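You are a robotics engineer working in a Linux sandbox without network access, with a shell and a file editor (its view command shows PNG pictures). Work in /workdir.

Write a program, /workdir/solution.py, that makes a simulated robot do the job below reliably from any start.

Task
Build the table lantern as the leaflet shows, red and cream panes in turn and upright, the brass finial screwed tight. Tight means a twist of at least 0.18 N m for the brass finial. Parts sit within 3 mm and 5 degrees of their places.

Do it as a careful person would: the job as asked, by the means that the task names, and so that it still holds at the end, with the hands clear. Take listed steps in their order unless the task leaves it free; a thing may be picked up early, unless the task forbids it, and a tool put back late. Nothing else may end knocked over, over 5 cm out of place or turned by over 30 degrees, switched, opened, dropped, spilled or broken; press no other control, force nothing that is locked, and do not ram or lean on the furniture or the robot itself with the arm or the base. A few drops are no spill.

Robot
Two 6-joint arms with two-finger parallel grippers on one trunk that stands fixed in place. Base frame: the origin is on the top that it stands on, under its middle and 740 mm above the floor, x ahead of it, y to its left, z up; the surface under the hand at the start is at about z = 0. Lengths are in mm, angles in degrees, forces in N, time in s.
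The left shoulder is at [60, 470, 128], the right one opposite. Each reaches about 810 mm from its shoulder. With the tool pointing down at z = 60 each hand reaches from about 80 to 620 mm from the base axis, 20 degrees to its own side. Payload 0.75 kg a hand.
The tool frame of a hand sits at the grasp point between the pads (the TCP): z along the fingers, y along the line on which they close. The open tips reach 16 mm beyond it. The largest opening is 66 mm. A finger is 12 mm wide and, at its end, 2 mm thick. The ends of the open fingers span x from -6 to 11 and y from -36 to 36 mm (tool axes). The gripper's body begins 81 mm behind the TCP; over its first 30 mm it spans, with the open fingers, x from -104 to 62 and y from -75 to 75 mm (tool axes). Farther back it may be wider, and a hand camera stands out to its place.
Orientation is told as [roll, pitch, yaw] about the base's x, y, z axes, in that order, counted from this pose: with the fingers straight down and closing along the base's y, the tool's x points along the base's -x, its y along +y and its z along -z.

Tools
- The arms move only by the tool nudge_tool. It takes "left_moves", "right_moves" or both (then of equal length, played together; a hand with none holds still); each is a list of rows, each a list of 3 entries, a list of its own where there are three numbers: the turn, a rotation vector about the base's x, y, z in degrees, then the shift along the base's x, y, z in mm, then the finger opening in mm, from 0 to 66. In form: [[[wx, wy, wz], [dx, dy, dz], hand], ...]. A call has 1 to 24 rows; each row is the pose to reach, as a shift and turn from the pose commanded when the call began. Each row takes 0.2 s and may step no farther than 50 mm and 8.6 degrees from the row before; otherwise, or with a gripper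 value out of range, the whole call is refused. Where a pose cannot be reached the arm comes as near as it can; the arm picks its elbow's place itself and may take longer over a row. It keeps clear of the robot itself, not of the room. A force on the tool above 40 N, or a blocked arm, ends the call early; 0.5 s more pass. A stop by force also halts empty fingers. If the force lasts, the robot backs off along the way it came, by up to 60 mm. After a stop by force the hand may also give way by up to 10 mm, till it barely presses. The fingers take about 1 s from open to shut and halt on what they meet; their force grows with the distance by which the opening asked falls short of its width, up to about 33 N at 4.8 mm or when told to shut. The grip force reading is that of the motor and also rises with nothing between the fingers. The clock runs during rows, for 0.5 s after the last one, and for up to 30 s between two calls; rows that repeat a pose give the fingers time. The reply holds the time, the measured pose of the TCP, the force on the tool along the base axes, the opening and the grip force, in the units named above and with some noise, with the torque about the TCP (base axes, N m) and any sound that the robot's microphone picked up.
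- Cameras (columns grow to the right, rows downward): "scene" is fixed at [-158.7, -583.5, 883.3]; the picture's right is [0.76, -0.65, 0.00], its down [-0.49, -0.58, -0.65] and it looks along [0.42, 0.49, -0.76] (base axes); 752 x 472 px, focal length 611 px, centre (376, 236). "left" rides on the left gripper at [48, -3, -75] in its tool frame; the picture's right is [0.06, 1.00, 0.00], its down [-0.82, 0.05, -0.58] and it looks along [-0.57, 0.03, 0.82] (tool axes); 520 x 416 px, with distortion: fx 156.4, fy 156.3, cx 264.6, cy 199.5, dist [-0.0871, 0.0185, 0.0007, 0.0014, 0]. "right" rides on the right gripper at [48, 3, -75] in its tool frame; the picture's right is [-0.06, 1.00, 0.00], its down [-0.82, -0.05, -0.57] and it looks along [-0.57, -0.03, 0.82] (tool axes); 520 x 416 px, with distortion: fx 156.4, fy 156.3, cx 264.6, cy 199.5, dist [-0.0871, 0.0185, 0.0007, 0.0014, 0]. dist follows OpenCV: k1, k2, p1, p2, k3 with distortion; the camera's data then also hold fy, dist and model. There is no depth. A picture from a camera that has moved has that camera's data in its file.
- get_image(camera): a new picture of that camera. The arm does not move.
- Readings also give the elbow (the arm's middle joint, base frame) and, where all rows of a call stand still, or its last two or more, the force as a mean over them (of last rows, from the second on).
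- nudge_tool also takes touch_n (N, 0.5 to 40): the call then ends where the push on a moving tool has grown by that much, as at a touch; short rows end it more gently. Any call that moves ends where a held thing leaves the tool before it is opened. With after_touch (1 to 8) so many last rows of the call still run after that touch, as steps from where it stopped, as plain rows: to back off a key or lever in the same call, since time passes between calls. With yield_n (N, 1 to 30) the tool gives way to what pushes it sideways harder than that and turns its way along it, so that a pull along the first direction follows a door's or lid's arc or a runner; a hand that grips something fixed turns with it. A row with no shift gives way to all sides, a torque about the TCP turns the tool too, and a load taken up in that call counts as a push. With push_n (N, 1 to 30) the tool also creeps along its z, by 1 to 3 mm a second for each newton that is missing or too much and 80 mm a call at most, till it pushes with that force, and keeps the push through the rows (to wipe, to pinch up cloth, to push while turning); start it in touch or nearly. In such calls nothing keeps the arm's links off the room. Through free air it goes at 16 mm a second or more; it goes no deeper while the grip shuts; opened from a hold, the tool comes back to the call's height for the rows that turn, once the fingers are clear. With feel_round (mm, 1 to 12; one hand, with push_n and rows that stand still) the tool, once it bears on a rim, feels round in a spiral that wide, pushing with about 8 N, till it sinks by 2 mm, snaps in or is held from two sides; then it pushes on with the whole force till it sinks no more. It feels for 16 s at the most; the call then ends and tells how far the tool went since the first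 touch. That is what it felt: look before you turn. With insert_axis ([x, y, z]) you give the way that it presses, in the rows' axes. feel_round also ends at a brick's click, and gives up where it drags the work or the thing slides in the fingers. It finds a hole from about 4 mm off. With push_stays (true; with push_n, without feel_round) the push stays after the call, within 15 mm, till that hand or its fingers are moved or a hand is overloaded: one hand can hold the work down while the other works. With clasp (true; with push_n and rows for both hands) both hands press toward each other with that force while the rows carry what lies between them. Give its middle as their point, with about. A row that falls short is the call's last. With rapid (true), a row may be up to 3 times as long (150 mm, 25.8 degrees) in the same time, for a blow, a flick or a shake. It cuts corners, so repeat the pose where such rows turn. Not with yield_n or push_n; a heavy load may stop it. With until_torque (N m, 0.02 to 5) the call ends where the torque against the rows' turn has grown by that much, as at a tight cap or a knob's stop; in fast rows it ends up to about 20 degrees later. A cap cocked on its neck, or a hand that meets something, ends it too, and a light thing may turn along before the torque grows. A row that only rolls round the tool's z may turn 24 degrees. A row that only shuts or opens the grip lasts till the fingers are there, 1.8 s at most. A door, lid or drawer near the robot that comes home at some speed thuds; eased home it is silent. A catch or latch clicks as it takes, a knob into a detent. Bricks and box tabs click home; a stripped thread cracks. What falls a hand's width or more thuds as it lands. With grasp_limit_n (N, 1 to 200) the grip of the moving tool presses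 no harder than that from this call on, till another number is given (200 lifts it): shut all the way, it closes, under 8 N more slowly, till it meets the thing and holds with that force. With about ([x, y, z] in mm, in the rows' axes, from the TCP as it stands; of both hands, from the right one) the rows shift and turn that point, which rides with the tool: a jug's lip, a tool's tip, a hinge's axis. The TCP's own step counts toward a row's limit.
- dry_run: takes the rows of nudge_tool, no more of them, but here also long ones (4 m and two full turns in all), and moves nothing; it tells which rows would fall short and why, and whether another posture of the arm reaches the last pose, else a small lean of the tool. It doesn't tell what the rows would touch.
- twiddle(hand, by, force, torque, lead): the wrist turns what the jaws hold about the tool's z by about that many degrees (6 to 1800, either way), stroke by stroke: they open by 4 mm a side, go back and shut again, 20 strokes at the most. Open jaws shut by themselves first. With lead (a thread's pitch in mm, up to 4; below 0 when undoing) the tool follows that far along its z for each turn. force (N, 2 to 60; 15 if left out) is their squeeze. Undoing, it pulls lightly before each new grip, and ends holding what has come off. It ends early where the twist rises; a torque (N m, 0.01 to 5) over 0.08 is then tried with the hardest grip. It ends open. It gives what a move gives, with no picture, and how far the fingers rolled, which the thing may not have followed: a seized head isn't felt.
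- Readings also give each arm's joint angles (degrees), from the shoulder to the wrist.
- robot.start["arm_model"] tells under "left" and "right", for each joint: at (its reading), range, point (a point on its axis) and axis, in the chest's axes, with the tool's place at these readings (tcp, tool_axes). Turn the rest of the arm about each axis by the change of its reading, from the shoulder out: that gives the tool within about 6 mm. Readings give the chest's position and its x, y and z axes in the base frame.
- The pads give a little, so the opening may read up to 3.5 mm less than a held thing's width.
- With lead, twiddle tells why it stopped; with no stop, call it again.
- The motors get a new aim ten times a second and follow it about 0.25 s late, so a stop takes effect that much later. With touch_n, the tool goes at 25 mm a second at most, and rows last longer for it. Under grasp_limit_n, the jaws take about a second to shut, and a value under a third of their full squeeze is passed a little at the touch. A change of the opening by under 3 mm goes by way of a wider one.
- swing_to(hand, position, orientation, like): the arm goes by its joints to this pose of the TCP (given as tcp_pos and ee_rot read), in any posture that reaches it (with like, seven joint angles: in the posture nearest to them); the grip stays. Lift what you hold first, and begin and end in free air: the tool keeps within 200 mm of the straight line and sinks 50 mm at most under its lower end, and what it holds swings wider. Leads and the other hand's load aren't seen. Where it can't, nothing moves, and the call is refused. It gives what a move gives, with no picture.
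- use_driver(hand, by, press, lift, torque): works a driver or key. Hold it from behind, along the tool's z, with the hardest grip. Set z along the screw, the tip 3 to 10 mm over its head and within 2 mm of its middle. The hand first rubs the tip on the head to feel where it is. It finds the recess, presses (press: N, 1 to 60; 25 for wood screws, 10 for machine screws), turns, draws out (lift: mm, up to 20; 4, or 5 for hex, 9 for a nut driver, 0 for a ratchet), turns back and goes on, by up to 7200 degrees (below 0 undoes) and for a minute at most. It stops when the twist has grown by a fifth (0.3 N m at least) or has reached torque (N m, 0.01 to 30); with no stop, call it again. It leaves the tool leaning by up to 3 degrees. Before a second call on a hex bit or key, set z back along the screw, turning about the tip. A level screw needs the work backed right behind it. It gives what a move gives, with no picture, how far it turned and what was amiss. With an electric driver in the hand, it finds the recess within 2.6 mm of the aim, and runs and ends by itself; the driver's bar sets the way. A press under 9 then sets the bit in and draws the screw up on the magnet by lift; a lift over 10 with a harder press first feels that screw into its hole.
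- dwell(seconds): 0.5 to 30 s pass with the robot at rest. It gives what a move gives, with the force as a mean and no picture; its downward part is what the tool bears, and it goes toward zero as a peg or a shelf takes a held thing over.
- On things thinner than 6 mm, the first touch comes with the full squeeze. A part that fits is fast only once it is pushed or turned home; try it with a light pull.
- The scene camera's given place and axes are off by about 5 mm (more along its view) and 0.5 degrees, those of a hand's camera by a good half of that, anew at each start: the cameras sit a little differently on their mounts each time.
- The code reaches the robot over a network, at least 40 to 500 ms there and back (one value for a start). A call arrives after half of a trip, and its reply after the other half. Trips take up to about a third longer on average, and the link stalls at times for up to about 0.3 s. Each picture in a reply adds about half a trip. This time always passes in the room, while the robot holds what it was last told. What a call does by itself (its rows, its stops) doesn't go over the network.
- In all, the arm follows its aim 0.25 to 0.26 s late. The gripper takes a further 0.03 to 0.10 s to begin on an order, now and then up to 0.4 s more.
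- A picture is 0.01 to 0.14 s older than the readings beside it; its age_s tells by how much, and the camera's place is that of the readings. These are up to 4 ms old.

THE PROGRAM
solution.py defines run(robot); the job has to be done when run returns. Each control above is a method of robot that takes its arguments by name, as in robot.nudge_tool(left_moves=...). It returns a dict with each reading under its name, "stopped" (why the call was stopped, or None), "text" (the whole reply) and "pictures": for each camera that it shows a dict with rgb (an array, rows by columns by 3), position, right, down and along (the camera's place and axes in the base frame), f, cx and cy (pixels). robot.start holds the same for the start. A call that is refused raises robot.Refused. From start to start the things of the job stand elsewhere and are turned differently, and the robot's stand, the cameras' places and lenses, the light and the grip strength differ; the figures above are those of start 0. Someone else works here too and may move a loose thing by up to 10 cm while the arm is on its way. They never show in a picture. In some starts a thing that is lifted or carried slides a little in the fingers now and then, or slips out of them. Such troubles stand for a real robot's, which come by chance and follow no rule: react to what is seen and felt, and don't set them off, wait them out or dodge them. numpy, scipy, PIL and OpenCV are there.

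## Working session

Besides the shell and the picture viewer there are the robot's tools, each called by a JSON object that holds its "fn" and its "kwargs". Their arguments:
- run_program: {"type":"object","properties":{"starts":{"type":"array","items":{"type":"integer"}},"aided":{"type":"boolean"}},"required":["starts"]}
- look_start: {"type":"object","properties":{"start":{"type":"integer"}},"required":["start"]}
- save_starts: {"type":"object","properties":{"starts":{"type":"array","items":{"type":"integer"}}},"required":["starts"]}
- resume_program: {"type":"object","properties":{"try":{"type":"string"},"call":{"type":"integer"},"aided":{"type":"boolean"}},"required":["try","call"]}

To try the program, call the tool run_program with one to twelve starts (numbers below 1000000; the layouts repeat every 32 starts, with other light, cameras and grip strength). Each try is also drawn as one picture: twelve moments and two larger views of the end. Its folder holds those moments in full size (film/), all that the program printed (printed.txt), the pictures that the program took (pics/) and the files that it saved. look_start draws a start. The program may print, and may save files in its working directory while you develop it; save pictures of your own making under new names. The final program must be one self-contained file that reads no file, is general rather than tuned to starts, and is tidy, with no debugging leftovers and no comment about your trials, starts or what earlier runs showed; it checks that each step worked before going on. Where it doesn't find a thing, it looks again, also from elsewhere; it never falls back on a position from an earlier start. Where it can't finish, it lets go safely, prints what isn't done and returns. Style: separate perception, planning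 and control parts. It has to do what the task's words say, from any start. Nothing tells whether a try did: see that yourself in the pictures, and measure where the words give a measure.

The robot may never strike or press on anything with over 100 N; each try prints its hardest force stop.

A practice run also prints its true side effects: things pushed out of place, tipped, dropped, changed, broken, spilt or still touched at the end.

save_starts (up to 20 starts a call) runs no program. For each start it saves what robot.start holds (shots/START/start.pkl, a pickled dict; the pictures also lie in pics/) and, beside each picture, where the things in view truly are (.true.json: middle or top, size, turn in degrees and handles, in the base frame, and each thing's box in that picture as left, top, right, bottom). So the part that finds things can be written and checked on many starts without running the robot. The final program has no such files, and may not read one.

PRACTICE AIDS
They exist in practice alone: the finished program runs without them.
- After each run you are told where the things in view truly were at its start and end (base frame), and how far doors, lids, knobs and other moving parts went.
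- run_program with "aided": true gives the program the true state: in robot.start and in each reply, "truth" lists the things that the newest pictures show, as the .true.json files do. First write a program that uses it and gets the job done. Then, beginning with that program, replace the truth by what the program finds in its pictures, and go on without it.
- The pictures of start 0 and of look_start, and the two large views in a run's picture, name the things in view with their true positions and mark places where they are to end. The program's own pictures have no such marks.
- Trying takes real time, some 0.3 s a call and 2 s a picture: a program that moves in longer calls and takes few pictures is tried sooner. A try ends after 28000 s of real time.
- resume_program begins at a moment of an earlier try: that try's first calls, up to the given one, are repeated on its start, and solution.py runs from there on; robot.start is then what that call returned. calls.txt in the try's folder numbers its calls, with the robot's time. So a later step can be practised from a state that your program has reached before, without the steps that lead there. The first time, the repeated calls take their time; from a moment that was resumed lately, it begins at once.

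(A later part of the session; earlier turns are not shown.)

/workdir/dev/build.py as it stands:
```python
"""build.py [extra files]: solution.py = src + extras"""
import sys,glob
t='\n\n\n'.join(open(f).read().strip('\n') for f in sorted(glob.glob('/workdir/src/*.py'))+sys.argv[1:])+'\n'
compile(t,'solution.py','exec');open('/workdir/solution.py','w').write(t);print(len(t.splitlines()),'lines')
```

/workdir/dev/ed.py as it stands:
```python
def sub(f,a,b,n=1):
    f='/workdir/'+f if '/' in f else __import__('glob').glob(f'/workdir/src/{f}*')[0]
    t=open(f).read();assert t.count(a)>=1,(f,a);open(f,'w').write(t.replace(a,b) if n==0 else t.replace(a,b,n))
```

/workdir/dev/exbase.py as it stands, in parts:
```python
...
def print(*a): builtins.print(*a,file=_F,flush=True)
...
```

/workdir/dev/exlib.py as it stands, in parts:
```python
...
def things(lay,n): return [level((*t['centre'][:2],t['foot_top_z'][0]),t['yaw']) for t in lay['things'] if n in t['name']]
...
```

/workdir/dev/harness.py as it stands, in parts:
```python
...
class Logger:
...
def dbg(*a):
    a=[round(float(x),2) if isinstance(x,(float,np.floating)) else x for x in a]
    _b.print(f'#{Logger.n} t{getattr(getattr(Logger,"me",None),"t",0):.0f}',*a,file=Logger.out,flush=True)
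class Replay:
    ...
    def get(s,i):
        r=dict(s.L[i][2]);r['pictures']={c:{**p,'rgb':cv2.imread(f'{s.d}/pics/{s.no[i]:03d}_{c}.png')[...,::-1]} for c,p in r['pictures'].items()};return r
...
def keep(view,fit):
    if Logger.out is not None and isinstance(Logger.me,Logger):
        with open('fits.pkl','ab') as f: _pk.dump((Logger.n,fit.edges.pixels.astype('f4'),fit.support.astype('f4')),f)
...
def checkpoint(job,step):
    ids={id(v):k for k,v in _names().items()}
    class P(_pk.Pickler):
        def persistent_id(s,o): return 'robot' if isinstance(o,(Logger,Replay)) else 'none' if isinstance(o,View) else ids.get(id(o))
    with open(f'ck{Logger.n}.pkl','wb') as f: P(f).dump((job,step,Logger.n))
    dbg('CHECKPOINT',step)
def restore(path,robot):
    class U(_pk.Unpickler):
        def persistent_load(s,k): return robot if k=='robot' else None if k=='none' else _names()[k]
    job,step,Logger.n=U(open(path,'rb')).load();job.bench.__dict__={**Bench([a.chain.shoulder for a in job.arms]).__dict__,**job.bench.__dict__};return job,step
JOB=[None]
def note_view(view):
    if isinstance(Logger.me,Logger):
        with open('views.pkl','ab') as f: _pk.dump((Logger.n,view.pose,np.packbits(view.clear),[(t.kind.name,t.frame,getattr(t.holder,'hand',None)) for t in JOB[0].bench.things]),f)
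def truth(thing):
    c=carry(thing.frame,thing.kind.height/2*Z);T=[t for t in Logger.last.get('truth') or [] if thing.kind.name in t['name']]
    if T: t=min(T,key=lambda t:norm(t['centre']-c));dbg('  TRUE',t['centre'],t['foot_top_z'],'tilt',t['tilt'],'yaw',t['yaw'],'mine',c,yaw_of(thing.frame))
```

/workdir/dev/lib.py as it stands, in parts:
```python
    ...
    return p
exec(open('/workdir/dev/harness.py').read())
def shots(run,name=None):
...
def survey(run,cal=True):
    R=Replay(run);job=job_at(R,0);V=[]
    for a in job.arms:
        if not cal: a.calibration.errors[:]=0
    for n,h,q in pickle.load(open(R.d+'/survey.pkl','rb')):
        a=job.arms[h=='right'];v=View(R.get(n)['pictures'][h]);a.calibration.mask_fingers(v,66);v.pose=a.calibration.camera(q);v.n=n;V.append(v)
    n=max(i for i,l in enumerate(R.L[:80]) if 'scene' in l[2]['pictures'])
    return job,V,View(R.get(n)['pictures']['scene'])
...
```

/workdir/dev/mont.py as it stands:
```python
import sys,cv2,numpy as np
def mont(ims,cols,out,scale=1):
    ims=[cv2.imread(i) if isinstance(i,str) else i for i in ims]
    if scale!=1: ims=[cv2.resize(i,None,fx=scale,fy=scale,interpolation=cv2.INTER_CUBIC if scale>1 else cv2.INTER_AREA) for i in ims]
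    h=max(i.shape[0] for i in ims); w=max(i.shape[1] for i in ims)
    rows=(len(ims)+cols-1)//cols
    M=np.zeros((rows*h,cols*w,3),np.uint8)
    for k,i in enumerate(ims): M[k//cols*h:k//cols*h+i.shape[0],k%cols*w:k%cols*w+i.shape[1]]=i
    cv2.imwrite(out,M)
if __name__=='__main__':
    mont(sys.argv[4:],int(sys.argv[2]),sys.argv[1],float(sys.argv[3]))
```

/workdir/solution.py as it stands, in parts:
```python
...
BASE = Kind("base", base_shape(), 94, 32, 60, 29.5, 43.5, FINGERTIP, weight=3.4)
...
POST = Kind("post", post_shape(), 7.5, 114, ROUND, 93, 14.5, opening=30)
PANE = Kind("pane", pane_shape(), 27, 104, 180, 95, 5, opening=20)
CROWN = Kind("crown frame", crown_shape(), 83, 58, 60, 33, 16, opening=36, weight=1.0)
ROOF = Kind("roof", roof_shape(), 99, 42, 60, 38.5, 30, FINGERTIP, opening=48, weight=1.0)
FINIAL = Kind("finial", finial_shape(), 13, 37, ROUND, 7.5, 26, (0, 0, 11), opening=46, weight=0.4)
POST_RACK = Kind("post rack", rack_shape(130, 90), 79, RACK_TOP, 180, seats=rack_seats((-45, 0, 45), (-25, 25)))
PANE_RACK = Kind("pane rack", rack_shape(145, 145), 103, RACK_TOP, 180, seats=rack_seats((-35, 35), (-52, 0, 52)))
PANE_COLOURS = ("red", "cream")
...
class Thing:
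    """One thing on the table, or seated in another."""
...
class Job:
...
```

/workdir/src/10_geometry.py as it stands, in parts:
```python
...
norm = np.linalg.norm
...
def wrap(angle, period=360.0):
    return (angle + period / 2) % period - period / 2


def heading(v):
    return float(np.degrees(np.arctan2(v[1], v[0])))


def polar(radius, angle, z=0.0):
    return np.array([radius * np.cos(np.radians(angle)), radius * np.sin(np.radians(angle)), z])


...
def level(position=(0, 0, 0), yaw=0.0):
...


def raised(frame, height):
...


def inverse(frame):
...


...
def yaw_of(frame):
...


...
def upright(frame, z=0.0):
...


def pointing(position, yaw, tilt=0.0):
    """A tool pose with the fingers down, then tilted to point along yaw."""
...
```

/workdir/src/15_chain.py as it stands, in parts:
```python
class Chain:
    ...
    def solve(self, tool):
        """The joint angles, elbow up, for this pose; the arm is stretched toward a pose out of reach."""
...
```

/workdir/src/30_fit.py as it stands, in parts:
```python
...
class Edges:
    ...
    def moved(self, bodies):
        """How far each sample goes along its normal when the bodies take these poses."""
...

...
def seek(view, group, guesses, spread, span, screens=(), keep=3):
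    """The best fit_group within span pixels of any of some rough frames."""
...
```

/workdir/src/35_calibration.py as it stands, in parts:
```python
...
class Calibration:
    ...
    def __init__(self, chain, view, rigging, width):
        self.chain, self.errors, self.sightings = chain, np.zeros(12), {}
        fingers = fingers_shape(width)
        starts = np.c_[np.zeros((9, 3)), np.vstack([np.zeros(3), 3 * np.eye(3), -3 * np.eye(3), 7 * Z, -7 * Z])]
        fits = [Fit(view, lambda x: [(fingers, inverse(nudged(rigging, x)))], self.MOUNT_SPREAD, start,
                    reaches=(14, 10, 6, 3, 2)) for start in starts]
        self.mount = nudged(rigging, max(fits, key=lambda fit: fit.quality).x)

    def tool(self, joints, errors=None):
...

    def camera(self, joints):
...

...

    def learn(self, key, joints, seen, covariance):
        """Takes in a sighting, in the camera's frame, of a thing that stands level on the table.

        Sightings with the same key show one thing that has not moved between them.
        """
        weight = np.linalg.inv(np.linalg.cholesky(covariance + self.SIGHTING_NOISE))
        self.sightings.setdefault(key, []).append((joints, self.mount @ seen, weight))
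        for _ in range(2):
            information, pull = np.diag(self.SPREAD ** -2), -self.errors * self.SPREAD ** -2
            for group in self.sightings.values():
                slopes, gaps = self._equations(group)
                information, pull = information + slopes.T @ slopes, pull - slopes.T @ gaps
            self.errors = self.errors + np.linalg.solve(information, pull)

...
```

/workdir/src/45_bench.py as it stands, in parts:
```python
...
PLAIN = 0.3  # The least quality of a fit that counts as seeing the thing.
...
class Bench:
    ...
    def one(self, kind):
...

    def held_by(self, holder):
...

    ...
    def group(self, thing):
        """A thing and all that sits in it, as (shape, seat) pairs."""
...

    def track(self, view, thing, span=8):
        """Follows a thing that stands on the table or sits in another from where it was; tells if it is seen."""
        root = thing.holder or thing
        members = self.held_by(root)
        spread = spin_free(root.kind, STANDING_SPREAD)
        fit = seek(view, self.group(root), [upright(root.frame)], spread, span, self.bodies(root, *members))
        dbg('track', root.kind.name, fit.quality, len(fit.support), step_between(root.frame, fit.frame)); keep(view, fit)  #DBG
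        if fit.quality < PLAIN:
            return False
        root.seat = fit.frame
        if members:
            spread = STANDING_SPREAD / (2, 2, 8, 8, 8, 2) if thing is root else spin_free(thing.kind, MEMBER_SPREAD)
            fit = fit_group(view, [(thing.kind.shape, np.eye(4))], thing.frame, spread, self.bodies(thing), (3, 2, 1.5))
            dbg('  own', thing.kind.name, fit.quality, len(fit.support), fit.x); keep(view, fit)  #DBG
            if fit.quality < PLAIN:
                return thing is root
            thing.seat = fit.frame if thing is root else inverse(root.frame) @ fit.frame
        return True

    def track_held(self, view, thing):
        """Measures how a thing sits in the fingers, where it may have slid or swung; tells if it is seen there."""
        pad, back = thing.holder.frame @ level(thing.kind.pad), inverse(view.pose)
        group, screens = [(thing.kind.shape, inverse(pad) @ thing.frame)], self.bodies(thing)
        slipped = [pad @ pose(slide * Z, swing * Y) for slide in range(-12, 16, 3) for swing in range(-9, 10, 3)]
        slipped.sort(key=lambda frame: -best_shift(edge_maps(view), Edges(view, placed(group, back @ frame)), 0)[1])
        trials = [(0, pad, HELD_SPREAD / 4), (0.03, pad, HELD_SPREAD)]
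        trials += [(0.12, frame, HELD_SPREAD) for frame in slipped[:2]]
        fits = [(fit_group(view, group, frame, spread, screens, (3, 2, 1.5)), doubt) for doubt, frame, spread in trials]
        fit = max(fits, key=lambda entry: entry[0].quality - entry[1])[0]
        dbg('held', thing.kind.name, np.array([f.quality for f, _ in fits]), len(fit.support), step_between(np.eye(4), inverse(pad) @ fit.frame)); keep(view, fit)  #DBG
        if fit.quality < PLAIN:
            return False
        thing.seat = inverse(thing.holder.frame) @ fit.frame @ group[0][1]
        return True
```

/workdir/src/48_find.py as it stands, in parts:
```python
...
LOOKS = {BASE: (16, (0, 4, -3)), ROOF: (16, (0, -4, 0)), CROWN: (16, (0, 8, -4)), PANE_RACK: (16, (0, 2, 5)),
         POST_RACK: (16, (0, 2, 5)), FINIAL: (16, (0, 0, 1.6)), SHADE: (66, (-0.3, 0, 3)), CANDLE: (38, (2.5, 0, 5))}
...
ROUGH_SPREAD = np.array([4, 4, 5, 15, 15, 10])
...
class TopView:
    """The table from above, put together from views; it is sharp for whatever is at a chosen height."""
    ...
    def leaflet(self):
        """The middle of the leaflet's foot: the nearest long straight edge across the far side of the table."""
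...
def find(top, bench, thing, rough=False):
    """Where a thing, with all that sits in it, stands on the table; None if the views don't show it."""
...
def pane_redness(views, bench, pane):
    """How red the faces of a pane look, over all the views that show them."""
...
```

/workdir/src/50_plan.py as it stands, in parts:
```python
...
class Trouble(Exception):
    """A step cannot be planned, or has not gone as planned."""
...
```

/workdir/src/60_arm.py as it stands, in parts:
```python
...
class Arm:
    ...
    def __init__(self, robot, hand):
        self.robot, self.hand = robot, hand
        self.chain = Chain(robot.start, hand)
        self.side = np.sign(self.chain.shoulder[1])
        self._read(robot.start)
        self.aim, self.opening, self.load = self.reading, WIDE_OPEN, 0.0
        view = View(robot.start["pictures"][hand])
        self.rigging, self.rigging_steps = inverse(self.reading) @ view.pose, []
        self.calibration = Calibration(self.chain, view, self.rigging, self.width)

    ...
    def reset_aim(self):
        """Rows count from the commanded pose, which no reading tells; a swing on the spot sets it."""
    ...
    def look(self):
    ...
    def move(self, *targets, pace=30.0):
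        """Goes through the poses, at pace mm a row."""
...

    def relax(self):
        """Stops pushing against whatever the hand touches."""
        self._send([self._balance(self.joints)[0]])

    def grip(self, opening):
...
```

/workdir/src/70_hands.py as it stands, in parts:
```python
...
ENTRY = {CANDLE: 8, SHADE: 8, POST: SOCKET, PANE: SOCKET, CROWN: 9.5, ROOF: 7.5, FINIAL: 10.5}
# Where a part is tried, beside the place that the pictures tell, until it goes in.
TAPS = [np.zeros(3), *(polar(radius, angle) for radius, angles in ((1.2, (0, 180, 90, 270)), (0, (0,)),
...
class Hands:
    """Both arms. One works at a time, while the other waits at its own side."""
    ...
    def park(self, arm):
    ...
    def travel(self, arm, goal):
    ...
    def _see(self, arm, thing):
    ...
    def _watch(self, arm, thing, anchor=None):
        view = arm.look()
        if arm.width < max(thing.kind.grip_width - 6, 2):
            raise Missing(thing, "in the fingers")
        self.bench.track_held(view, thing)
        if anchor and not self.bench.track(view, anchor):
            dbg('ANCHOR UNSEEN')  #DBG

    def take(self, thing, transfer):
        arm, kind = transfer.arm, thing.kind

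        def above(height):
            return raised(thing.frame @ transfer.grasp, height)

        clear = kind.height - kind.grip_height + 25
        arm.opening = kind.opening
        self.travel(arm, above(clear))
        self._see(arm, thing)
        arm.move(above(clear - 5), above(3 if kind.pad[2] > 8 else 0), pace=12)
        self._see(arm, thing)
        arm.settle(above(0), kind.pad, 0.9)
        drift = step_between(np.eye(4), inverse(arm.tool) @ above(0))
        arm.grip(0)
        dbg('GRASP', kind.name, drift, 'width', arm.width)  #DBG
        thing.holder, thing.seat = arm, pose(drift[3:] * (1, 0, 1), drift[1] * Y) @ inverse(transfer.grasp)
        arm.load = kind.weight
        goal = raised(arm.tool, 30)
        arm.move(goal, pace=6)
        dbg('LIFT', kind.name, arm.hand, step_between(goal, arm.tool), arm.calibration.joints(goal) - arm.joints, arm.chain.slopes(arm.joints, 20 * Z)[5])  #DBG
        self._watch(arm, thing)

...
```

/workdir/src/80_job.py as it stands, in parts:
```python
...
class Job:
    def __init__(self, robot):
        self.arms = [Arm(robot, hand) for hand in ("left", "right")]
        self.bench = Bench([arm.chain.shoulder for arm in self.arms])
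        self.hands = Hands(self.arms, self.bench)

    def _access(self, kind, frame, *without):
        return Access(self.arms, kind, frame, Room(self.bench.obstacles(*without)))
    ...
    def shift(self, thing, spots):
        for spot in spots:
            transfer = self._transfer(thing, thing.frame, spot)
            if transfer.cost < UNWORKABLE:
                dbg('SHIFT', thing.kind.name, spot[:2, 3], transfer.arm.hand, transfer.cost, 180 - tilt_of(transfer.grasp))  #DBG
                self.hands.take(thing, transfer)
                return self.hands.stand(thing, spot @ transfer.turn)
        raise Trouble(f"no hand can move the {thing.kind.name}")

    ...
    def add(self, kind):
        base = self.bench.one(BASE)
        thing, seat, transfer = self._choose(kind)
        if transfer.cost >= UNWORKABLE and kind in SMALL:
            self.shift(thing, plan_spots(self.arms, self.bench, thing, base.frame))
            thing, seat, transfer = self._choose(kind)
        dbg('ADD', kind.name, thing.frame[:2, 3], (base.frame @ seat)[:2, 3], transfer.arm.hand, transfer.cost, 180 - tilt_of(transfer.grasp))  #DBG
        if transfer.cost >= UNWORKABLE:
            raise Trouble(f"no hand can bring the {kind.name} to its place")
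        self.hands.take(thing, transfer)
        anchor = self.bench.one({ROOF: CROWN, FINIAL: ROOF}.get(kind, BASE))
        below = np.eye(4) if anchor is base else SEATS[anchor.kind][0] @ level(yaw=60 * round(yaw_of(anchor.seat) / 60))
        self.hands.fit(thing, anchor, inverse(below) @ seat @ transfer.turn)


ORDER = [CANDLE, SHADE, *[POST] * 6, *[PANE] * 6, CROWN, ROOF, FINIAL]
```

```bash
cd /workdir; cat > src/75_scout.py <<'E'
# ======================================================================================
# Control: looking round
# ======================================================================================

STATIONS = ((250, 50), (400, 130), (270, 240), (110, 200), (290, 430), (400, 380))  # For the left hand.
TOURS = ((250, 90), (225, 40), (270, 0))  # Height of the hand, and how far it is turned inward.


class Scout:
    """Finds the things with the hands' cameras."""

    def __init__(self, hands):
        self.hands, self.arms, self.bench = hands, hands.arms, hands.bench

    def _tour(self, height, turn, near=None):
        """Views from all stations, or from the four nearest to a point."""
        stops = [(arm, np.array([x, arm.side * y, height])) for arm in self.arms for x, y in STATIONS[::arm.side]]
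        if near is not None:
            farthest = sorted(norm(place - near) for _, place in stops)[3]
            stops = [(arm, place) for arm, place in stops if norm(place - near) <= farthest]
        shots = []
        for arm, place in stops:
            self.hands.travel(arm, pointing(place, -turn * arm.side))
            shots.append((arm.look(), arm, arm.joints))
        note_survey(shots)  #DBG
        return shots

    def _calibrate(self, arm, frame):
        """Corrects an arm's readings from three close views of the base; gives the base's frame, if seen."""
        facing, seen = heading(frame[:3, 3] - arm.chain.shoulder), 0
        for turn, height, tilt in ((0, 150, 10), (-70, 145, 0), (70, 145, 0)):
            place = frame[:3, 3] + polar(15, facing + turn, height) - polar(15, facing)
            self.hands.travel(arm, pointing(place, facing + turn, tilt))
            view = arm.look()
            fit = seek(view, [(BASE.shape, np.eye(4))], [frame @ level(yaw=yaw) for yaw in (0, -7, 7)],
                       1.3 * ROUGH_SPREAD, 35)
            dbg('cal', fit.quality, fit.frame[:3, 3]); keep(view, fit)  #DBG
            if fit.quality > 0.45:
                sighting, seen = inverse(view.pose) @ fit.frame, seen + 1
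                arm.calibration.learn(arm.joints, sighting, fit.covariance)
                frame = upright(arm.calibration.camera(arm.joints) @ sighting)
        return frame if seen >= 2 else None

    def _find_base(self, top):
        """Enters the base, and turns the arms' waists so that both arms agree on where it is."""
        base = Thing(BASE, np.eye(4))
        frames = [find(top, self.bench, base, rough=True)]
        for arm in self.arms[::-1]:
            if frames[-1] is not None:
                frames.append(self._calibrate(arm, frames[-1]))
        if frames[-1] is not None:
            _, right, left = frames
            swings = np.radians([arm.side * np.cross(Z, left[:3, 3] - arm.chain.shoulder) for arm in self.arms])
            turns = np.linalg.solve(swings @ swings.T + 3 * np.eye(2), swings @ (left - right)[:3, 3])
            dbg('waists', turns)  #DBG
            if np.abs(turns).max() < 2.5:
                for arm, turn in zip(self.arms, turns):
                    arm.calibration.errors[0] += turn
                left = level(-turns[0] * swings[0]) @ left
            base.seat = left
            self.bench.things.append(base)

    def _enter(self, top, kind):
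        """Enters a thing, with the parts that stand in it, if the views show it."""
        known, thing = self.bench.things, Thing(kind, np.eye(4))
        members = [Thing(POST if kind is POST_RACK else PANE, seat, thing) for seat in kind.seats]
        self.bench.things = [*known, thing, *members]
        thing.seat = find(top, self.bench, thing)
        if thing.seat is None or kind is PANE_RACK and not tell_colours(top.views, self.bench, members):
            self.bench.things = known

    def take_stock(self):
        for tour in TOURS:
            shots = self._tour(*tour)
            views = [view for view, _, _ in shots]
            if not self.bench.one(BASE):
                self._find_base(TopView(views))
            if self.bench.one(BASE):
                for view, arm, joints in shots:
                    view.pose = arm.calibration.camera(joints)
                top = TopView(views)
                self.bench.leaflet = top.leaflet()
                for kind in LOOKS:
                    if not self.bench.one(kind):
                        self._enter(top, kind)
            lacking = [kind.name for kind in LOOKS if not self.bench.one(kind)]
            if not lacking:
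                return
        raise Trouble("not found on the table: " + ", ".join(lacking))

    def find_again(self, thing):
        """Looks for a thing that stands somewhere else now: first round its last place, then everywhere."""
        for tour, near in [(TOURS[0], thing.frame[:3, 3]), *((tour, None) for tour in TOURS[1:])]:
            frame = find(TopView([view for view, _, _ in self._tour(*tour, near)]), self.bench, thing)
            if frame is not None:
                turn = wrap(yaw_of(frame) - yaw_of(thing.frame), thing.kind.period)
                thing.seat = level(frame[:3, 3], yaw_of(thing.frame) + turn)
                dbg('FOUND AGAIN', thing.kind.name, frame[:2, 3])  #DBG
                return
        raise Trouble(f"the {thing.kind.name} does not stand anywhere on the table")
E
cd dev; python - <<'E'
from ed import sub
open('../src/48_find.py','a').write('''

def tell_colours(views, bench, panes):
    """Marks three of the panes as red and three as cream; tells if the views make that plain."""
    redness = [pane_redness(views, bench, pane) for pane in panes]
    dbg('redness', np.array(redness, float))  #DBG
    if None in redness or np.diff(sorted(redness))[2] < 0.2:
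        return False
    for pane, value in zip(panes, redness):
        pane.colour = PANE_COLOURS[int(value < np.median(redness))]
    return True
''')
sub('60_','self.side = np.sign(self.chain.shoulder[1])','self.side = 1 if hand == "left" else -1')
sub('35_','np.zeros(12), {}','np.zeros(12), []')
sub('35_','def learn(self, key, joints','def learn(self, joints')
sub('35_','''of a thing that stands level on the table.

        Sightings with the same key show one thing that has not moved between them.
        """
''','''of a thing that stands level on the table.

        Sightings are grouped; a new group begins where the thing has plainly been moved.
        """
''')
sub('35_','''        self.sightings.setdefault(key, []).append((joints, self.mount @ seen, weight))
''','''        last = [self.tool(group[-1][0]) @ group[-1][1] for group in self.sightings[-1:]]
        if not last or norm((self.camera(joints) @ seen - last[0])[:2, 3]) > 25:
            self.sightings.append([])
        self.sightings[-1].append((joints, self.mount @ seen, weight))
''')
sub('35_','in self.sightings.values():','in self.sightings:')
sub('45_','''        if fit.quality < PLAIN:
            return False
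        root.seat''','''        if fit.quality < PLAIN or fit.extent < 25:
            return False
        root.seat''')
sub('45_','''            if fit.quality < PLAIN:
                return thing is root
            thing.seat = fit.frame if thing is root else inverse(root.frame) @ fit.frame
''','''            if fit.quality >= PLAIN:
                thing.seat = fit.frame if thing is root else inverse(root.frame) @ fit.frame
''')
sub('45_','''        fit = max(fits, key=lambda entry: entry[0].quality - entry[1])[0]
''','''        if thing.kind is PANE:
            fits = [(fit, doubt * 100) for fit, doubt in fits]
        fit = max(fits, key=lambda entry: entry[0].total - 0.2 * entry[0].extent - entry[1] * fits[0][0].extent)[0]
''')
sub('70_','''        if anchor and not self.bench.track(view, anchor):''','''        if anchor and thing.kind not in COVERS and not self.bench.track(view, anchor):''')
sub('70_','''# Where a part is tried''','''COVERS = (CROWN, ROOF)  # In the fingers, these hide the lantern from the camera.
# Where a part is tried''')
sub('70_','''        if arm.width < max(thing.kind.grip_width - 6, 2):''','''        if not arm.holds(thing.kind):''')
sub('70_','''    def take(self''','''    def inspect(self, arm, thing, tool):
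        self.travel(arm, tool)
        self._see(arm, thing)

    def take(self''')
sub('60_','''    def relax(self''','''    def holds(self, kind):
        return self.width > max(kind.grip_width - 6, 2) and "left the tool" not in self.reply["text"]

    def relax(self''')
sub('80_','''        self.hands = Hands(self.arms, self.bench)
''','''        self.hands = Hands(self.arms, self.bench)
        self.scout = Scout(self.hands)
''')
sub('80_','''        self.hands.take(thing, transfer)
        anchor = self.bench.one({ROOF: CROWN, FINIAL: ROOF}.get(kind, BASE))
''','''        anchor = self.bench.one({ROOF: CROWN, FINIAL: ROOF}.get(kind, BASE))
        if kind in COVERS:
            self.hands.inspect(transfer.arm, anchor, raised(base.frame @ seat @ transfer.turn @ transfer.grasp, 40))
        self.hands.take(thing, transfer)
''')
sub('80_','''

ORDER =''','''
    def _recover(self, trouble):
        """Finds out anew where a thing is that has been moved or has left the fingers."""
        lost = [thing for arm in self.arms for thing in self.bench.held_by(arm) if not arm.holds(thing.kind)]
        for thing in lost:
            arm = thing.holder
            thing.holder, thing.seat, arm.load = None, upright(thing.frame), 0.0
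            arm.grip(thing.kind.opening)
            arm.look(); truth(thing)  #DBG
            arm.move(raised(arm.tool, 60), pace=12)
            arm.look(); truth(thing)  #DBG
        if not lost and not isinstance(trouble, Missing):
            raise trouble
        thing = lost[0] if lost else trouble.thing
        self.scout.find_again(thing.holder or thing)

    def persist(self, step, *arguments):
        for _ in range(4):
            try:
                return step(*arguments)
            except Trouble as trouble:
                dbg('TROUBLE', trouble)  #DBG
                self._recover(trouble)
        step(*arguments)


ORDER =''')
open('harness.py','a').write('''def note_survey(shots):
    if isinstance(Logger.me,Logger): _pk.dump([(v.n,a.hand,q) for v,a,q in shots],open('survey.pkl' if not _os.path.exists('survey.pkl') else f'survey{Logger.n}.pkl','wb'))
''')
sub('dev/harness.py','def note_view(view):\n','def note_view(view):\n    view.n=Logger.n\n')
E
cat > ex14.py <<'E'
def main(robot):
    if 'arm_model' not in robot.start or robot.start['time_s']>1:
        job,step=restore(open('/workdir/dev/resume.txt').read().strip(),robot);JOB[0]=job
    else:
        JOB[0]=job=Job(robot);step=0
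        for a in job.arms: a.reset_aim()
        job.scout.take_stock();checkpoint(job,0)
    for i in range(step,len(ORDER)+1):
        job.persist(job.add,ORDER[i-1]) if i else job.persist(job.set_out)
        checkpoint(job,i+1)
    for a in job.arms: job.hands.park(a)
def run(robot):
    robot=Logger(robot)
    try: main(robot)
    except Exception as e: dbg(_tb.format_exc());print('experiment ended early',e)
    import resource;dbg('MEM',resource.getrusage(0).ru_maxrss//1024,'CPU',_t.process_time())
E
sed -i "s/^    n=max(i for i,l in enumerate(R.L\[:80\]) if 'scene' in l\[2\]\['pictures'\])/    n=0/" lib.py
cd ..; python dev/build.py dev/harness.py dev/ex14.py; cat > dev/t3.py <<'E'
from lib import *
import resource
R=Replay('015_start9');Logger.out=sys.stdout
def loose(s,name):
    def f(**k):
        if name=='nudge_tool':
            while s.L[Logger.n+1][0]=='nudge_tool': Logger.n+=1
        else: Logger.n+=1
        return s.get(Logger.n)
    return f
Replay.__getattr__=loose
JOB[0]=j=Job(R)
for a in j.arms: a.reset_aim()
j.scout.take_stock();print([(t.kind.name,t.colour) for t in j.bench.things],resource.getrusage(0).ru_maxrss//1024,time.process_time())
E
python dev/t3.py | grep -v -e went -e examine -e spot
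```

```text
1720 lines
#31 t0 cal 0.76 [256.06  67.03  -0.71]
#33 t0 cal 0.8 [258.71  71.92  -0.36]
#36 t0 cal 0.76 [258.94  70.68  -0.  ]
#40 t0 cal 0.72 [256.09  70.25   0.27]
#42 t0 cal 0.69 [258.46  70.32   0.37]
#45 t0 cal 0.71 [253.52  67.61  -0.04]
#45 t0 waists [-0.54 -0.07]
#45 t0 leaflet 0.48
#45 t0 redness [0.13 0.2  0.21 0.72 0.85 0.78]
[('base', None), ('roof', None), ('crown frame', None), ('pane rack', None), ('pane', 'cream'), ('pane', 'cream'), ('pane', 'cream'), ('pane', 'red'), ('pane', 'red'), ('pane', 'red'), ('post rack', None), ('post', None), ('post', None), ('post', None), ('post', None), ('post', None), ('post', None), ('finial', None), ('shade', None), ('candle', None)] 173 9.294257976
```

{"fn": "run_program", "kwargs": {"starts": [27,101,102,103,104,105,106,107,108,109], "aided": true}}

```text
start 27: the program ran to its end; ended at 1064 s after 481 calls; force stops 0; side effects: none; picture: runs/016_start27/film.png
truly, at the start (base frame, mm): battery candle middle [417.0, 312.0, 28.0], turned 164.0 degrees; amber shade middle [229.0, -231.0, 33.0], turned 137.0 degrees; lantern post middle [206.0, 418.0, 63.0], turned 109.0 degrees; red pane middle [133.0, -64.0, 58.0], turned -61.0 degrees; lantern post middle [221.0, 375.0, 63.0], turned 109.0 degrees; cream pane middle [167.0, -125.0, 58.0], turned -61.0 degrees; lantern post middle [235.0, 333.0, 63.0], turned 109.0 degrees; red pane middle [178.0, -38.0, 58.0], turned -61.0 degrees; lantern post middle [254.0, 434.0, 63.0], turned 109.0 degrees; cream pane middle [213.0, -99.0, 58.0], turned -61.0 degrees; lantern post middle [268.0, 392.0, 63.0], turned 109.0 degrees; red pane middle [224.0, -13.0, 58.0], turned -61.0 degrees; lantern post middle [283.0, 349.0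, 63.0], turned 109.0 degrees; cream pane middle [258.0, -74.0, 58.0], turned -61.0 degrees; crown frame middle [456.0, 500.0, 29.0], turned -151.0 degrees; green roof middle [484.0, -65.0, 21.0], turned -92.0 degrees
truly, at the end (base frame, mm): lantern post middle [366.0, 135.0, 67.0], turned 60.0 degrees; lantern post middle [244.0, 135.0, 67.0], turned 110.0 degrees; cream pane middle [244.0, 170.0, 62.0], turned -90.0 degrees; lantern post middle [245.0, 205.0, 67.0], turned 103.0 degrees; red pane middle [275.0, 117.0, 62.0], turned -30.0 degrees; lantern post middle [305.0, 100.0, 67.0], turned 27.0 degrees; cream pane middle [335.0, 120.0, 62.0], turned 30.0 degrees; green roof middle [306.0, 169.0, 141.0], turned -90.0 degrees; brass finial middle [306.0, 169.0, 186.0], turned 151.0 degrees; post rack middle [242.0, 385.0, 10.0], turned -71.0 degrees; lantern base middle [305.0, 170.0, 16.0], turned -90.0 degrees

start 101: the program ran to its end; ended at 944 s after 506 calls; force stops 0; side effects: none; picture: runs/016_start101/film.png
truly, at the start (base frame, mm): battery candle middle [69.0, 210.0, 28.0], turned -117.0 degrees; amber shade middle [66.0, -312.0, 33.0], turned -10.0 degrees; lantern post middle [240.0, 318.0, 63.0], turned 92.0 degrees; red pane middle [138.0, -167.0, 58.0], turned -93.0 degrees; lantern post middle [242.0, 273.0, 63.0], turned 92.0 degrees; cream pane middle [134.0, -237.0, 58.0], turned -93.0 degrees; lantern post middle [244.0, 228.0, 63.0], turned 92.0 degrees; red pane middle [190.0, -170.0, 58.0], turned -93.0 degrees; lantern post middle [290.0, 320.0, 63.0], turned 92.0 degrees; cream pane middle [186.0, -240.0, 58.0], turned -93.0 degrees; lantern post middle [292.0, 275.0, 63.0], turned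 92.0 degrees; red pane middle [242.0, -172.0, 58.0], turned -93.0 degrees; lantern post middle [294.0, 230.0, 63.0], turned 92.0 degrees; cream pane middle [238.0, -242.0, 58.0], turned -93.0 degrees; crown frame middle [435.0, 225.0, 29.0], turned 162.0 degrees; green roof middle [435.0, -224.0, 21.0], turned -76.0 degrees
truly, at the end (base frame, mm): lantern post middle [185.0, -69.0, 67.0], turned 70.0 degrees; red pane middle [171.0, -38.0, 62.0], turned -65.0 degrees; lantern post middle [255.0, -76.0, 67.0], turned 53.0 degrees; red pane middle [275.0, -47.0, 62.0], turned -125.0 degrees; lantern post middle [296.0, -19.0, 67.0], turned 59.0 degrees; cream pane middle [221.0, -72.0, 62.0], turned 175.0 degrees; lantern post middle [156.0, -5.0, 67.0], turned 56.0 degrees; green roof middle [226.0, -12.0, 141.0], turned -66.0 degrees; brass finial middle [225.0, -12.0, 187.0], turned 125.0 degrees; post rack middle [266.0, 275.0, 10.0], turned -88.0 degrees; pane rack middle [188.0, -205.0, 10.0], turned -93.0 degrees

start 102: the program ran to its end; ended at 957 s after 497 calls; force stops 0; side effects: none; picture: runs/016_start102/film.png
truly, at the start (base frame, mm): battery candle middle [319.0, -154.0, 28.0], turned 154.0 degrees; amber shade middle [41.0, -245.0, 33.0], turned 98.0 degrees; lantern post middle [129.0, 331.0, 63.0], turned 69.0 degrees; red pane middle [144.0, -147.0, 58.0], turned -95.0 degrees; lantern post middle [113.0, 289.0, 63.0], turned 69.0 degrees; cream pane middle [138.0, -217.0, 58.0], turned -95.0 degrees; lantern post middle [97.0, 247.0, 63.0], turned 69.0 degrees; red pane middle [196.0, -152.0, 58.0], turned -95.0 degrees; lantern post middle [176.0, 314.0, 63.0], turned 69.0 degrees; cream pane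 middle [190.0, -222.0, 58.0], turned -95.0 degrees; lantern post middle [160.0, 272.0, 63.0], turned 69.0 degrees; red pane middle [247.0, -156.0, 58.0], turned -95.0 degrees; lantern post middle [144.0, 229.0, 63.0], turned 69.0 degrees; cream pane middle [242.0, -226.0, 58.0], turned -95.0 degrees; crown frame middle [442.0, 288.0, 29.0], turned -15.0 degrees; green roof middle [475.0, -190.0, 21.0], turned -90.0 degrees
truly, at the end (base frame, mm): battery candle middle [219.0, -1.0, 52.0], turned 64.0 degrees; amber shade middle [219.0, -1.0, 57.0], turned 38.0 degrees; lantern post middle [279.0, -38.0, 67.0], turned 107.0 degrees; lantern post middle [218.0, -72.0, 67.0], turned 69.0 degrees; lantern post middle [220.0, 68.0, 67.0], turned 90.0 degrees; red pane middle [247.0, -53.0, 62.0], turned -151.0 degrees; lantern post middle [159.0, 34.0, 67.0], turned 33.0 degrees; cream pane middle [280.0, -3.0, 62.0], turned -91.0 degrees; lantern post middle [158.0, -36.0, 67.0], turned 16.0 degrees; red pane middle [158.0, -2.0, 62.0], turned -91.0 degrees; lantern post middle [280.0, 32.0, 67.0], turned 103.0 degrees; cream pane middle [188.0, -54.0, 62.0], turned -31.0 degrees; crown frame middle [219.0, -2.0, 144.0], turned -91.0 degrees; green roof middle [220.0, -2.0, 141.0], turned -91.0 degrees; brass finial middle [219.0, -2.0, 187.0], turned -170.0 degrees; post rack middle [136.0, 281.0, 10.0], turned -111.0 degrees

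start 103: the program ran to its end; ended at 988 s after 486 calls; force stops 0; side effects: none; picture: runs/016_start103/film.png
truly, at the start (base frame, mm): battery candle middle [90.0, 50.0, 28.0], turned 1.0 degrees; amber shade middle [423.0, 5.0, 33.0], turned 14.0 degrees; lantern post middle [159.0, 334.0, 63.0], turned 109.0 degrees; red pane middle [142.0, -204.0, 58.0], turned -63.0 degrees; lantern post middle [174.0, 291.0, 63.0], turned 109.0 degrees; cream pane middle [175.0, -267.0, 58.0], turned -63.0 degrees; lantern post middle [189.0, 249.0, 63.0], turned 109.0 degrees; red pane middle [188.0, -180.0, 58.0], turned -63.0 degrees; lantern post middle [206.0, 350.0, 63.0], turned 109.0 degrees; cream pane middle [221.0, -243.0, 58.0], turned -63.0 degrees; lantern post middle [221.0, 308.0, 63.0], turned 109.0 degrees; red pane middle [235.0, -156.0, 58.0], turned -63.0 degrees; lantern post middle [236.0, 265.0, 63.0], turned 109.0 degrees; cream pane middle [267.0, -219.0, 58.0], turned -63.0 degrees; crown frame middle [405.0, 289.0, 29.0], turned -125.0 degrees; green roof middle [430.0, -156.0, 21.0], turned -87.0 degrees
truly, at the end (base frame, mm): lantern post middle [231.0, -66.0, 67.0], turned 82.0 degrees; red pane middle [254.0, -39.0, 62.0], turned -130.0 degrees; lantern post middle [163.0, -53.0, 67.0], turned 77.0 degrees; lantern post middle [139.0, 12.0, 67.0], turned 99.0 degrees; red pane middle [219.0, 59.0, 62.0], turned 170.0 degrees; lantern post middle [277.0, -13.0, 67.0], turned 62.0 degrees; cream pane middle [198.0, -60.0, 62.0], turned 170.0 degrees; lantern post middle [253.0, 53.0, 67.0], turned 66.0 degrees; red pane middle [151.0, -21.0, 62.0], turned -70.0 degrees; lantern post middle [184.0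, 65.0, 67.0], turned 62.0 degrees; cream pane middle [162.0, 39.0, 62.0], turned -130.0 degrees; green roof middle [208.0, 0.0, 141.0], turned -70.0 degrees; brass finial middle [208.0, 0.0, 186.0], turned 24.0 degrees; post rack middle [197.0, 302.0, 10.0], turned -71.0 degrees; pane rack middle [205.0, -212.0, 10.0], turned -63.0 degrees

start 104: the program ran to its end; ended at 1000 s after 528 calls; force stops 0; side effects: none; picture: runs/016_start104/film.png
truly, at the start (base frame, mm): battery candle middle [263.0, 486.0, 28.0], turned -63.0 degrees; amber shade middle [405.0, 124.0, 33.0], turned -89.0 degrees; lantern post middle [230.0, 392.0, 63.0], turned 95.0 degrees; red pane middle [74.0, -92.0, 58.0], turned -81.0 degrees; lantern post middle [234.0, 347.0, 63.0], turned 95.0 degrees; cream pane middle [85.0, -161.0, 58.0], turned -81.0 degrees; lantern post middle [238.0, 302.0, 63.0], turned 95.0 degrees; red pane middle [126.0, -84.0, 58.0], turned -81.0 degrees; lantern post middle [280.0, 396.0, 63.0], turned 95.0 degrees; cream pane middle [136.0, -153.0, 58.0], turned -81.0 degrees; lantern post middle [284.0, 351.0, 63.0], turned 95.0 degrees; red pane middle [177.0, -76.0, 58.0], turned -81.0 degrees; lantern post middle [288.0, 306.0, 63.0], turned 95.0 degrees; cream pane middle [188.0, -145.0, 58.0], turned -81.0 degrees; crown frame middle [444.0, 301.0, 29.0], turned 177.0 degrees; green roof middle [442.0, -57.0, 21.0], turned -90.0 degrees
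truly, at the end (base frame, mm): lantern post middle [259.0, 67.0, 67.0], turned 80.0 degrees; lantern post middle [121.0, 94.0, 67.0], turned 97.0 degrees; cream pane middle [236.0, 39.0, 62.0], turned -131.0 degrees; lantern post middle [144.0, 28.0, 67.0], turned -20.0 degrees; lantern post middle [213.0, 15.0, 67.0], turned 63.0 degrees; red pane middle [178.0, 24.0, 62.0], turned 169.0 degrees; cream pane middle [132.0, 62.0, 62.0], turned -71.0 degrees; green roof middle [191.0, 81.0, 141.0], turned -71.0 degrees; brass finial middle [190.0, 81.0, 186.0], turned -111.0 degrees; post rack middle [258.0, 350.0, 10.0], turned -85.0 degrees; pane rack middle [132.0, -119.0, 10.0], turned -82.0 degrees; lantern base middle [190.0, 81.0, 16.0], turned -71.0 degrees

start 105: the program ran to its end; ended at 974 s after 507 calls; force stops 0; side effects: none; picture: runs/016_start105/film.png
truly, at the start (base frame, mm): battery candle middle [231.0, 219.0, 28.0], turned 128.0 degrees; amber shade middle [83.0, -259.0, 33.0], turned -112.0 degrees; lantern post middle [113.0, 315.0, 63.0], turned 63.0 degrees; red pane middle [199.0, -136.0, 58.0], turned -89.0 degrees; lantern post middle [93.0, 275.0, 63.0], turned 63.0 degrees; cream pane middle [201.0, -206.0, 58.0], turned -89.0 degrees; lantern post middle [73.0, 235.0, 63.0], turned 63.0 degrees; red pane middle [251.0, -135.0, 58.0], turned -89.0 degrees; lantern post middle [158.0, 293.0, 63.0], turned 63.0 degrees; cream pane middle [253.0, -205.0, 58.0], turned -89.0 degrees; lantern post middle [137.0, 253.0, 63.0], turned 63.0 degrees; red pane middle [303.0, -133.0, 58.0], turned -89.0 degrees; lantern post middle [117.0, 212.0, 63.0], turned 63.0 degrees; cream pane middle [305.0,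 -203.0, 58.0], turned -89.0 degrees; crown frame middle [393.0, 346.0, 29.0], turned 65.0 degrees; green roof middle [474.0, -282.0, 21.0], turned 26.0 degrees
truly, at the end (base frame, mm): lantern post middle [243.0, -48.0, 67.0], turned 42.0 degrees; lantern post middle [173.0, -49.0, 67.0], turned 87.0 degrees; lantern post middle [138.0, 12.0, 67.0], turned 91.0 degrees; red pane middle [258.0, -17.0, 62.0], turned -119.0 degrees; lantern post middle [278.0, 13.0, 67.0], turned 105.0 degrees; red pane middle [155.0, -18.0, 62.0], turned -60.0 degrees; cream pane middle [209.0, -48.0, 62.0], turned -179.0 degrees; green roof middle [207.0, 13.0, 141.0], turned 61.0 degrees; brass finial middle [208.0, 12.0, 186.0], turned -46.0 degrees; post rack middle [115.0, 265.0, 10.0], turned -117.0 degrees; pane rack middle [252.0, -170.0, 10.0], turned -89.0 degrees

start 106: the program ran to its end; ended at 1004 s after 511 calls; force stops 0; side effects: none; picture: runs/016_start106/film.png
truly, at the start (base frame, mm): battery candle middle [421.0, 121.0, 28.0], turned 174.0 degrees; amber shade middle [-8.0, -118.0, 33.0], turned -64.0 degrees; lantern post middle [231.0, 336.0, 63.0], turned 74.0 degrees; red pane middle [190.0, -132.0, 58.0], turned -84.0 degrees; lantern post middle [219.0, 293.0, 63.0], turned 74.0 degrees; cream pane middle [197.0, -202.0, 58.0], turned -84.0 degrees; lantern post middle [207.0, 249.0, 63.0], turned 74.0 degrees; red pane middle [242.0, -127.0, 58.0], turned -84.0 degrees; lantern post middle [279.0, 322.0, 63.0], turned 74.0 degrees; cream pane middle [249.0, -197.0, 58.0], turned -84.0 degrees; lantern post middle [267.0, 279.0, 63.0], turned 74.0 degrees; red pane middle [294.0, -122.0, 58.0], turned -84.0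 degrees; lantern post middle [255.0, 236.0, 63.0], turned 74.0 degrees; cream pane middle [301.0, -191.0, 58.0], turned -84.0 degrees; crown frame middle [497.0, 368.0, 29.0], turned 71.0 degrees; green roof middle [439.0, -151.0, 21.0], turned -83.0 degrees
truly, at the end (base frame, mm): lantern post middle [213.0, -46.0, 67.0], turned 62.0 degrees; lantern post middle [268.0, -2.0, 67.0], turned 135.0 degrees; lantern post middle [134.0, 45.0, 67.0], turned 103.0 degrees; red pane middle [242.0, -26.0, 62.0], turned -139.0 degrees; lantern post middle [147.0, -25.0, 67.0], turned 32.0 degrees; red pane middle [139.0, 10.0, 62.0], turned -79.0 degrees; cream pane middle [180.0, -37.0, 62.0], turned -19.0 degrees; green roof middle [206.0, 24.0, 147.0], turned -24.0 degrees; brass finial middle [210.0, 23.0, 192.0], turned 63.0 degrees; post rack middle [243.0, 286.0, 10.0], turned -106.0 degrees; pane rack middle [246.0, -162.0, 10.0], turned -84.0 degrees

start 107: the program ran to its end; ended at 1225 s after 526 calls; force stops 0; side effects: none; picture: runs/016_start107/film.png
truly, at the start (base frame, mm): battery candle middle [274.0, 208.0, 28.0], turned -154.0 degrees; amber shade middle [404.0, 93.0, 33.0], turned 52.0 degrees; lantern post middle [102.0, 331.0, 63.0], turned 112.0 degrees; red pane middle [79.0, -195.0, 58.0], turned -51.0 degrees; lantern post middle [118.0, 289.0, 63.0], turned 112.0 degrees; cream pane middle [123.0, -250.0, 58.0], turned -51.0 degrees; lantern post middle [135.0, 247.0, 63.0], turned 112.0 degrees; red pane middle [120.0, -163.0, 58.0], turned -51.0 degrees; lantern post middle [148.0, 349.0, 63.0], turned 112.0 degrees; cream pane middle [163.0, -217.0, 58.0], turned -51.0 degrees; lantern post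 middle [165.0, 307.0, 63.0], turned 112.0 degrees; red pane middle [160.0, -130.0, 58.0], turned -51.0 degrees; lantern post middle [182.0, 266.0, 63.0], turned 112.0 degrees; cream pane middle [204.0, -185.0, 58.0], turned -51.0 degrees; crown frame middle [394.0, 328.0, 29.0], turned -87.0 degrees; green roof middle [408.0, -188.0, 21.0], turned -82.0 degrees
truly, at the end (base frame, mm): lantern post middle [234.0, -80.0, 67.0], turned 121.0 degrees; cream pane middle [265.0, -62.0, 62.0], turned -150.0 degrees; lantern post middle [174.0, -45.0, 67.0], turned 57.0 degrees; lantern post middle [295.0, -45.0, 67.0], turned 132.0 degrees; cream pane middle [177.0, -9.0, 62.0], turned -90.0 degrees; lantern post middle [174.0, 25.0, 67.0], turned 123.0 degrees; red pane middle [205.0, -63.0, 62.0], turned -30.0 degrees; green roof middle [235.0, -10.0, 141.0], turned -30.0 degrees; brass finial middle [235.0, -10.0, 186.0], turned 174.0 degrees; post rack middle [142.0, 298.0, 10.0], turned -68.0 degrees; pane rack middle [142.0, -189.0, 10.0], turned -51.0 degrees

start 108: the program ran to its end; ended at 796 s after 386 calls; force stops 0; side effects: ln post3 is still touched; picture: runs/016_start108/film.png
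truly, at the start (base frame, mm): battery candle middle [285.0, -16.0, 28.0], turned -66.0 degrees; amber shade middle [221.0, 290.0, 33.0], turned 11.0 degrees; lantern post middle [198.0, 476.0, 63.0], turned 73.0 degrees; red pane middle [183.0, -112.0, 58.0], turned -93.0 degrees; lantern post middle [185.0, 433.0, 63.0], turned 73.0 degrees; cream pane middle [180.0, -182.0, 58.0], turned -93.0 degrees; lantern post middle [172.0, 390.0, 63.0], turned 73.0 degrees; red pane middle [235.0, -115.0, 58.0], turned -93.0 degrees; lantern post middle [246.0, 461.0, 63.0], turned 73.0 degrees; cream pane middle [232.0, -185.0, 58.0], turned -93.0 degrees; lantern post middle [233.0, 418.0, 63.0], turned 73.0 degrees; red pane middle [287.0, -117.0, 58.0], turned -93.0 degrees; lantern post middle [220.0, 375.0, 63.0], turned 73.0 degrees; cream pane middle [284.0, -187.0, 58.0], turned -93.0 degrees; crown frame middle [457.0, 380.0, 29.0], turned -138.0 degrees; green roof middle [471.0, -108.0, 21.0], turned -89.0 degrees
truly, at the end (base frame, mm): battery candle middle [210.0, 32.0, 52.0], turned -55.0 degrees; amber shade middle [210.0, 30.0, 57.0], turned -24.0 degrees; lantern post middle [276.0, 8.0, 67.0], turned -2.0 degrees; red pane middle [183.0, -112.0, 58.0], turned -93.0 degrees; lantern post middle [158.0, -14.0, 67.0], turned -79.0 degrees; cream pane middle [180.0, -182.0, 58.0], turned -93.0 degrees; lantern post middle [224.0, -32.0, 81.0], turned 39.0 degrees; red pane middle [235.0, -115.0, 58.0], turned -93.0 degrees; lantern post middle [197.0, 100.0, 67.0], turned -34.0 degrees; cream pane middle [232.0, -185.0, 58.0], turned -93.0 degrees; lantern post middle [264.0, 77.0, 67.0], turned 26.0 degrees; red pane middle [287.0, -117.0, 58.0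], turned -93.0 degrees; lantern post middle [145.0, 54.0, 67.0], turned 56.0 degrees; cream pane middle [284.0, -187.0, 58.0], turned -93.0 degrees; crown frame middle [457.0, 380.0, 29.0], turned -138.0 degrees; green roof middle [471.0, -108.0, 21.0], turned -89.0 degrees
experiment ended early the post does not go into its place

start 109: the program ran to its end; ended at 719 s after 357 calls; force stops 0; side effects: ln post1 is still touched; picture: runs/016_start109/film.png
truly, at the start (base frame, mm): battery candle middle [374.0, 88.0, 28.0], turned 93.0 degrees; amber shade middle [108.0, -305.0, 33.0], turned -40.0 degrees; lantern post middle [189.0, 371.0, 63.0], turned 87.0 degrees; red pane middle [113.0, -100.0, 58.0], turned -94.0 degrees; lantern post middle [187.0, 326.0, 63.0], turned 87.0 degrees; cream pane middle [108.0, -170.0, 58.0], turned -94.0 degrees; lantern post middle [184.0, 281.0, 63.0], turned 87.0 degrees; red pane middle [165.0, -104.0, 58.0], turned -94.0 degrees; lantern post middle [239.0, 369.0, 63.0], turned 87.0 degrees; cream pane middle [160.0, -174.0, 58.0], turned -94.0 degrees; lantern post middle [236.0, 324.0, 63.0], turned 87.0 degrees; red pane middle [217.0, -108.0, 58.0], turned -94.0 degrees; lantern post middle [234.0, 279.0, 63.0], turned 87.0 degrees; cream pane middle [211.0, -178.0, 58.0], turned -94.0 degrees; crown frame middle [435.0, 358.0, 29.0], turned -106.0 degrees; green roof middle [424.0, -179.0, 21.0], turned -91.0 degrees
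truly, at the end (base frame, mm): battery candle middle [217.0, 43.0, 52.0], turned 118.0 degrees; amber shade middle [217.0, 43.0, 57.0], turned -45.0 degrees; lantern post middle [231.0, -22.0, 82.0], turned 42.0 degrees; red pane middle [113.0, -100.0, 58.0], turned -94.0 degrees; lantern post middle [163.0, -2.0, 67.0], turned 71.0 degrees; cream pane middle [108.0, -170.0, 58.0], turned -94.0 degrees; lantern post middle [205.0, 112.0, 67.0], turned 55.0 degrees; red pane middle [165.0, -104.0, 58.0], turned -94.0 degrees; lantern post middle [283.0, 20.0, 67.0], turned 40.0 degrees; cream pane middle [160.0, -174.0, 58.0], turned -94.0 degrees; lantern post middle [151.0, 67.0, 67.0], turned 55.0 degrees; red pane middle [217.0, -108.0, 58.0], turned -94.0 degrees; lantern post middle [270.0, 88.0, 67.0], turned 115.0 degrees; cream pane middle [211.0, -178.0, 58.0], turned -94.0 degrees; crown frame middle [435.0, 358.0, 29.0], turned -106.0 degrees; green roof middle [424.0, -179.0, 21.0], turned -91.0 degrees
experiment ended early the post does not go into its place
```

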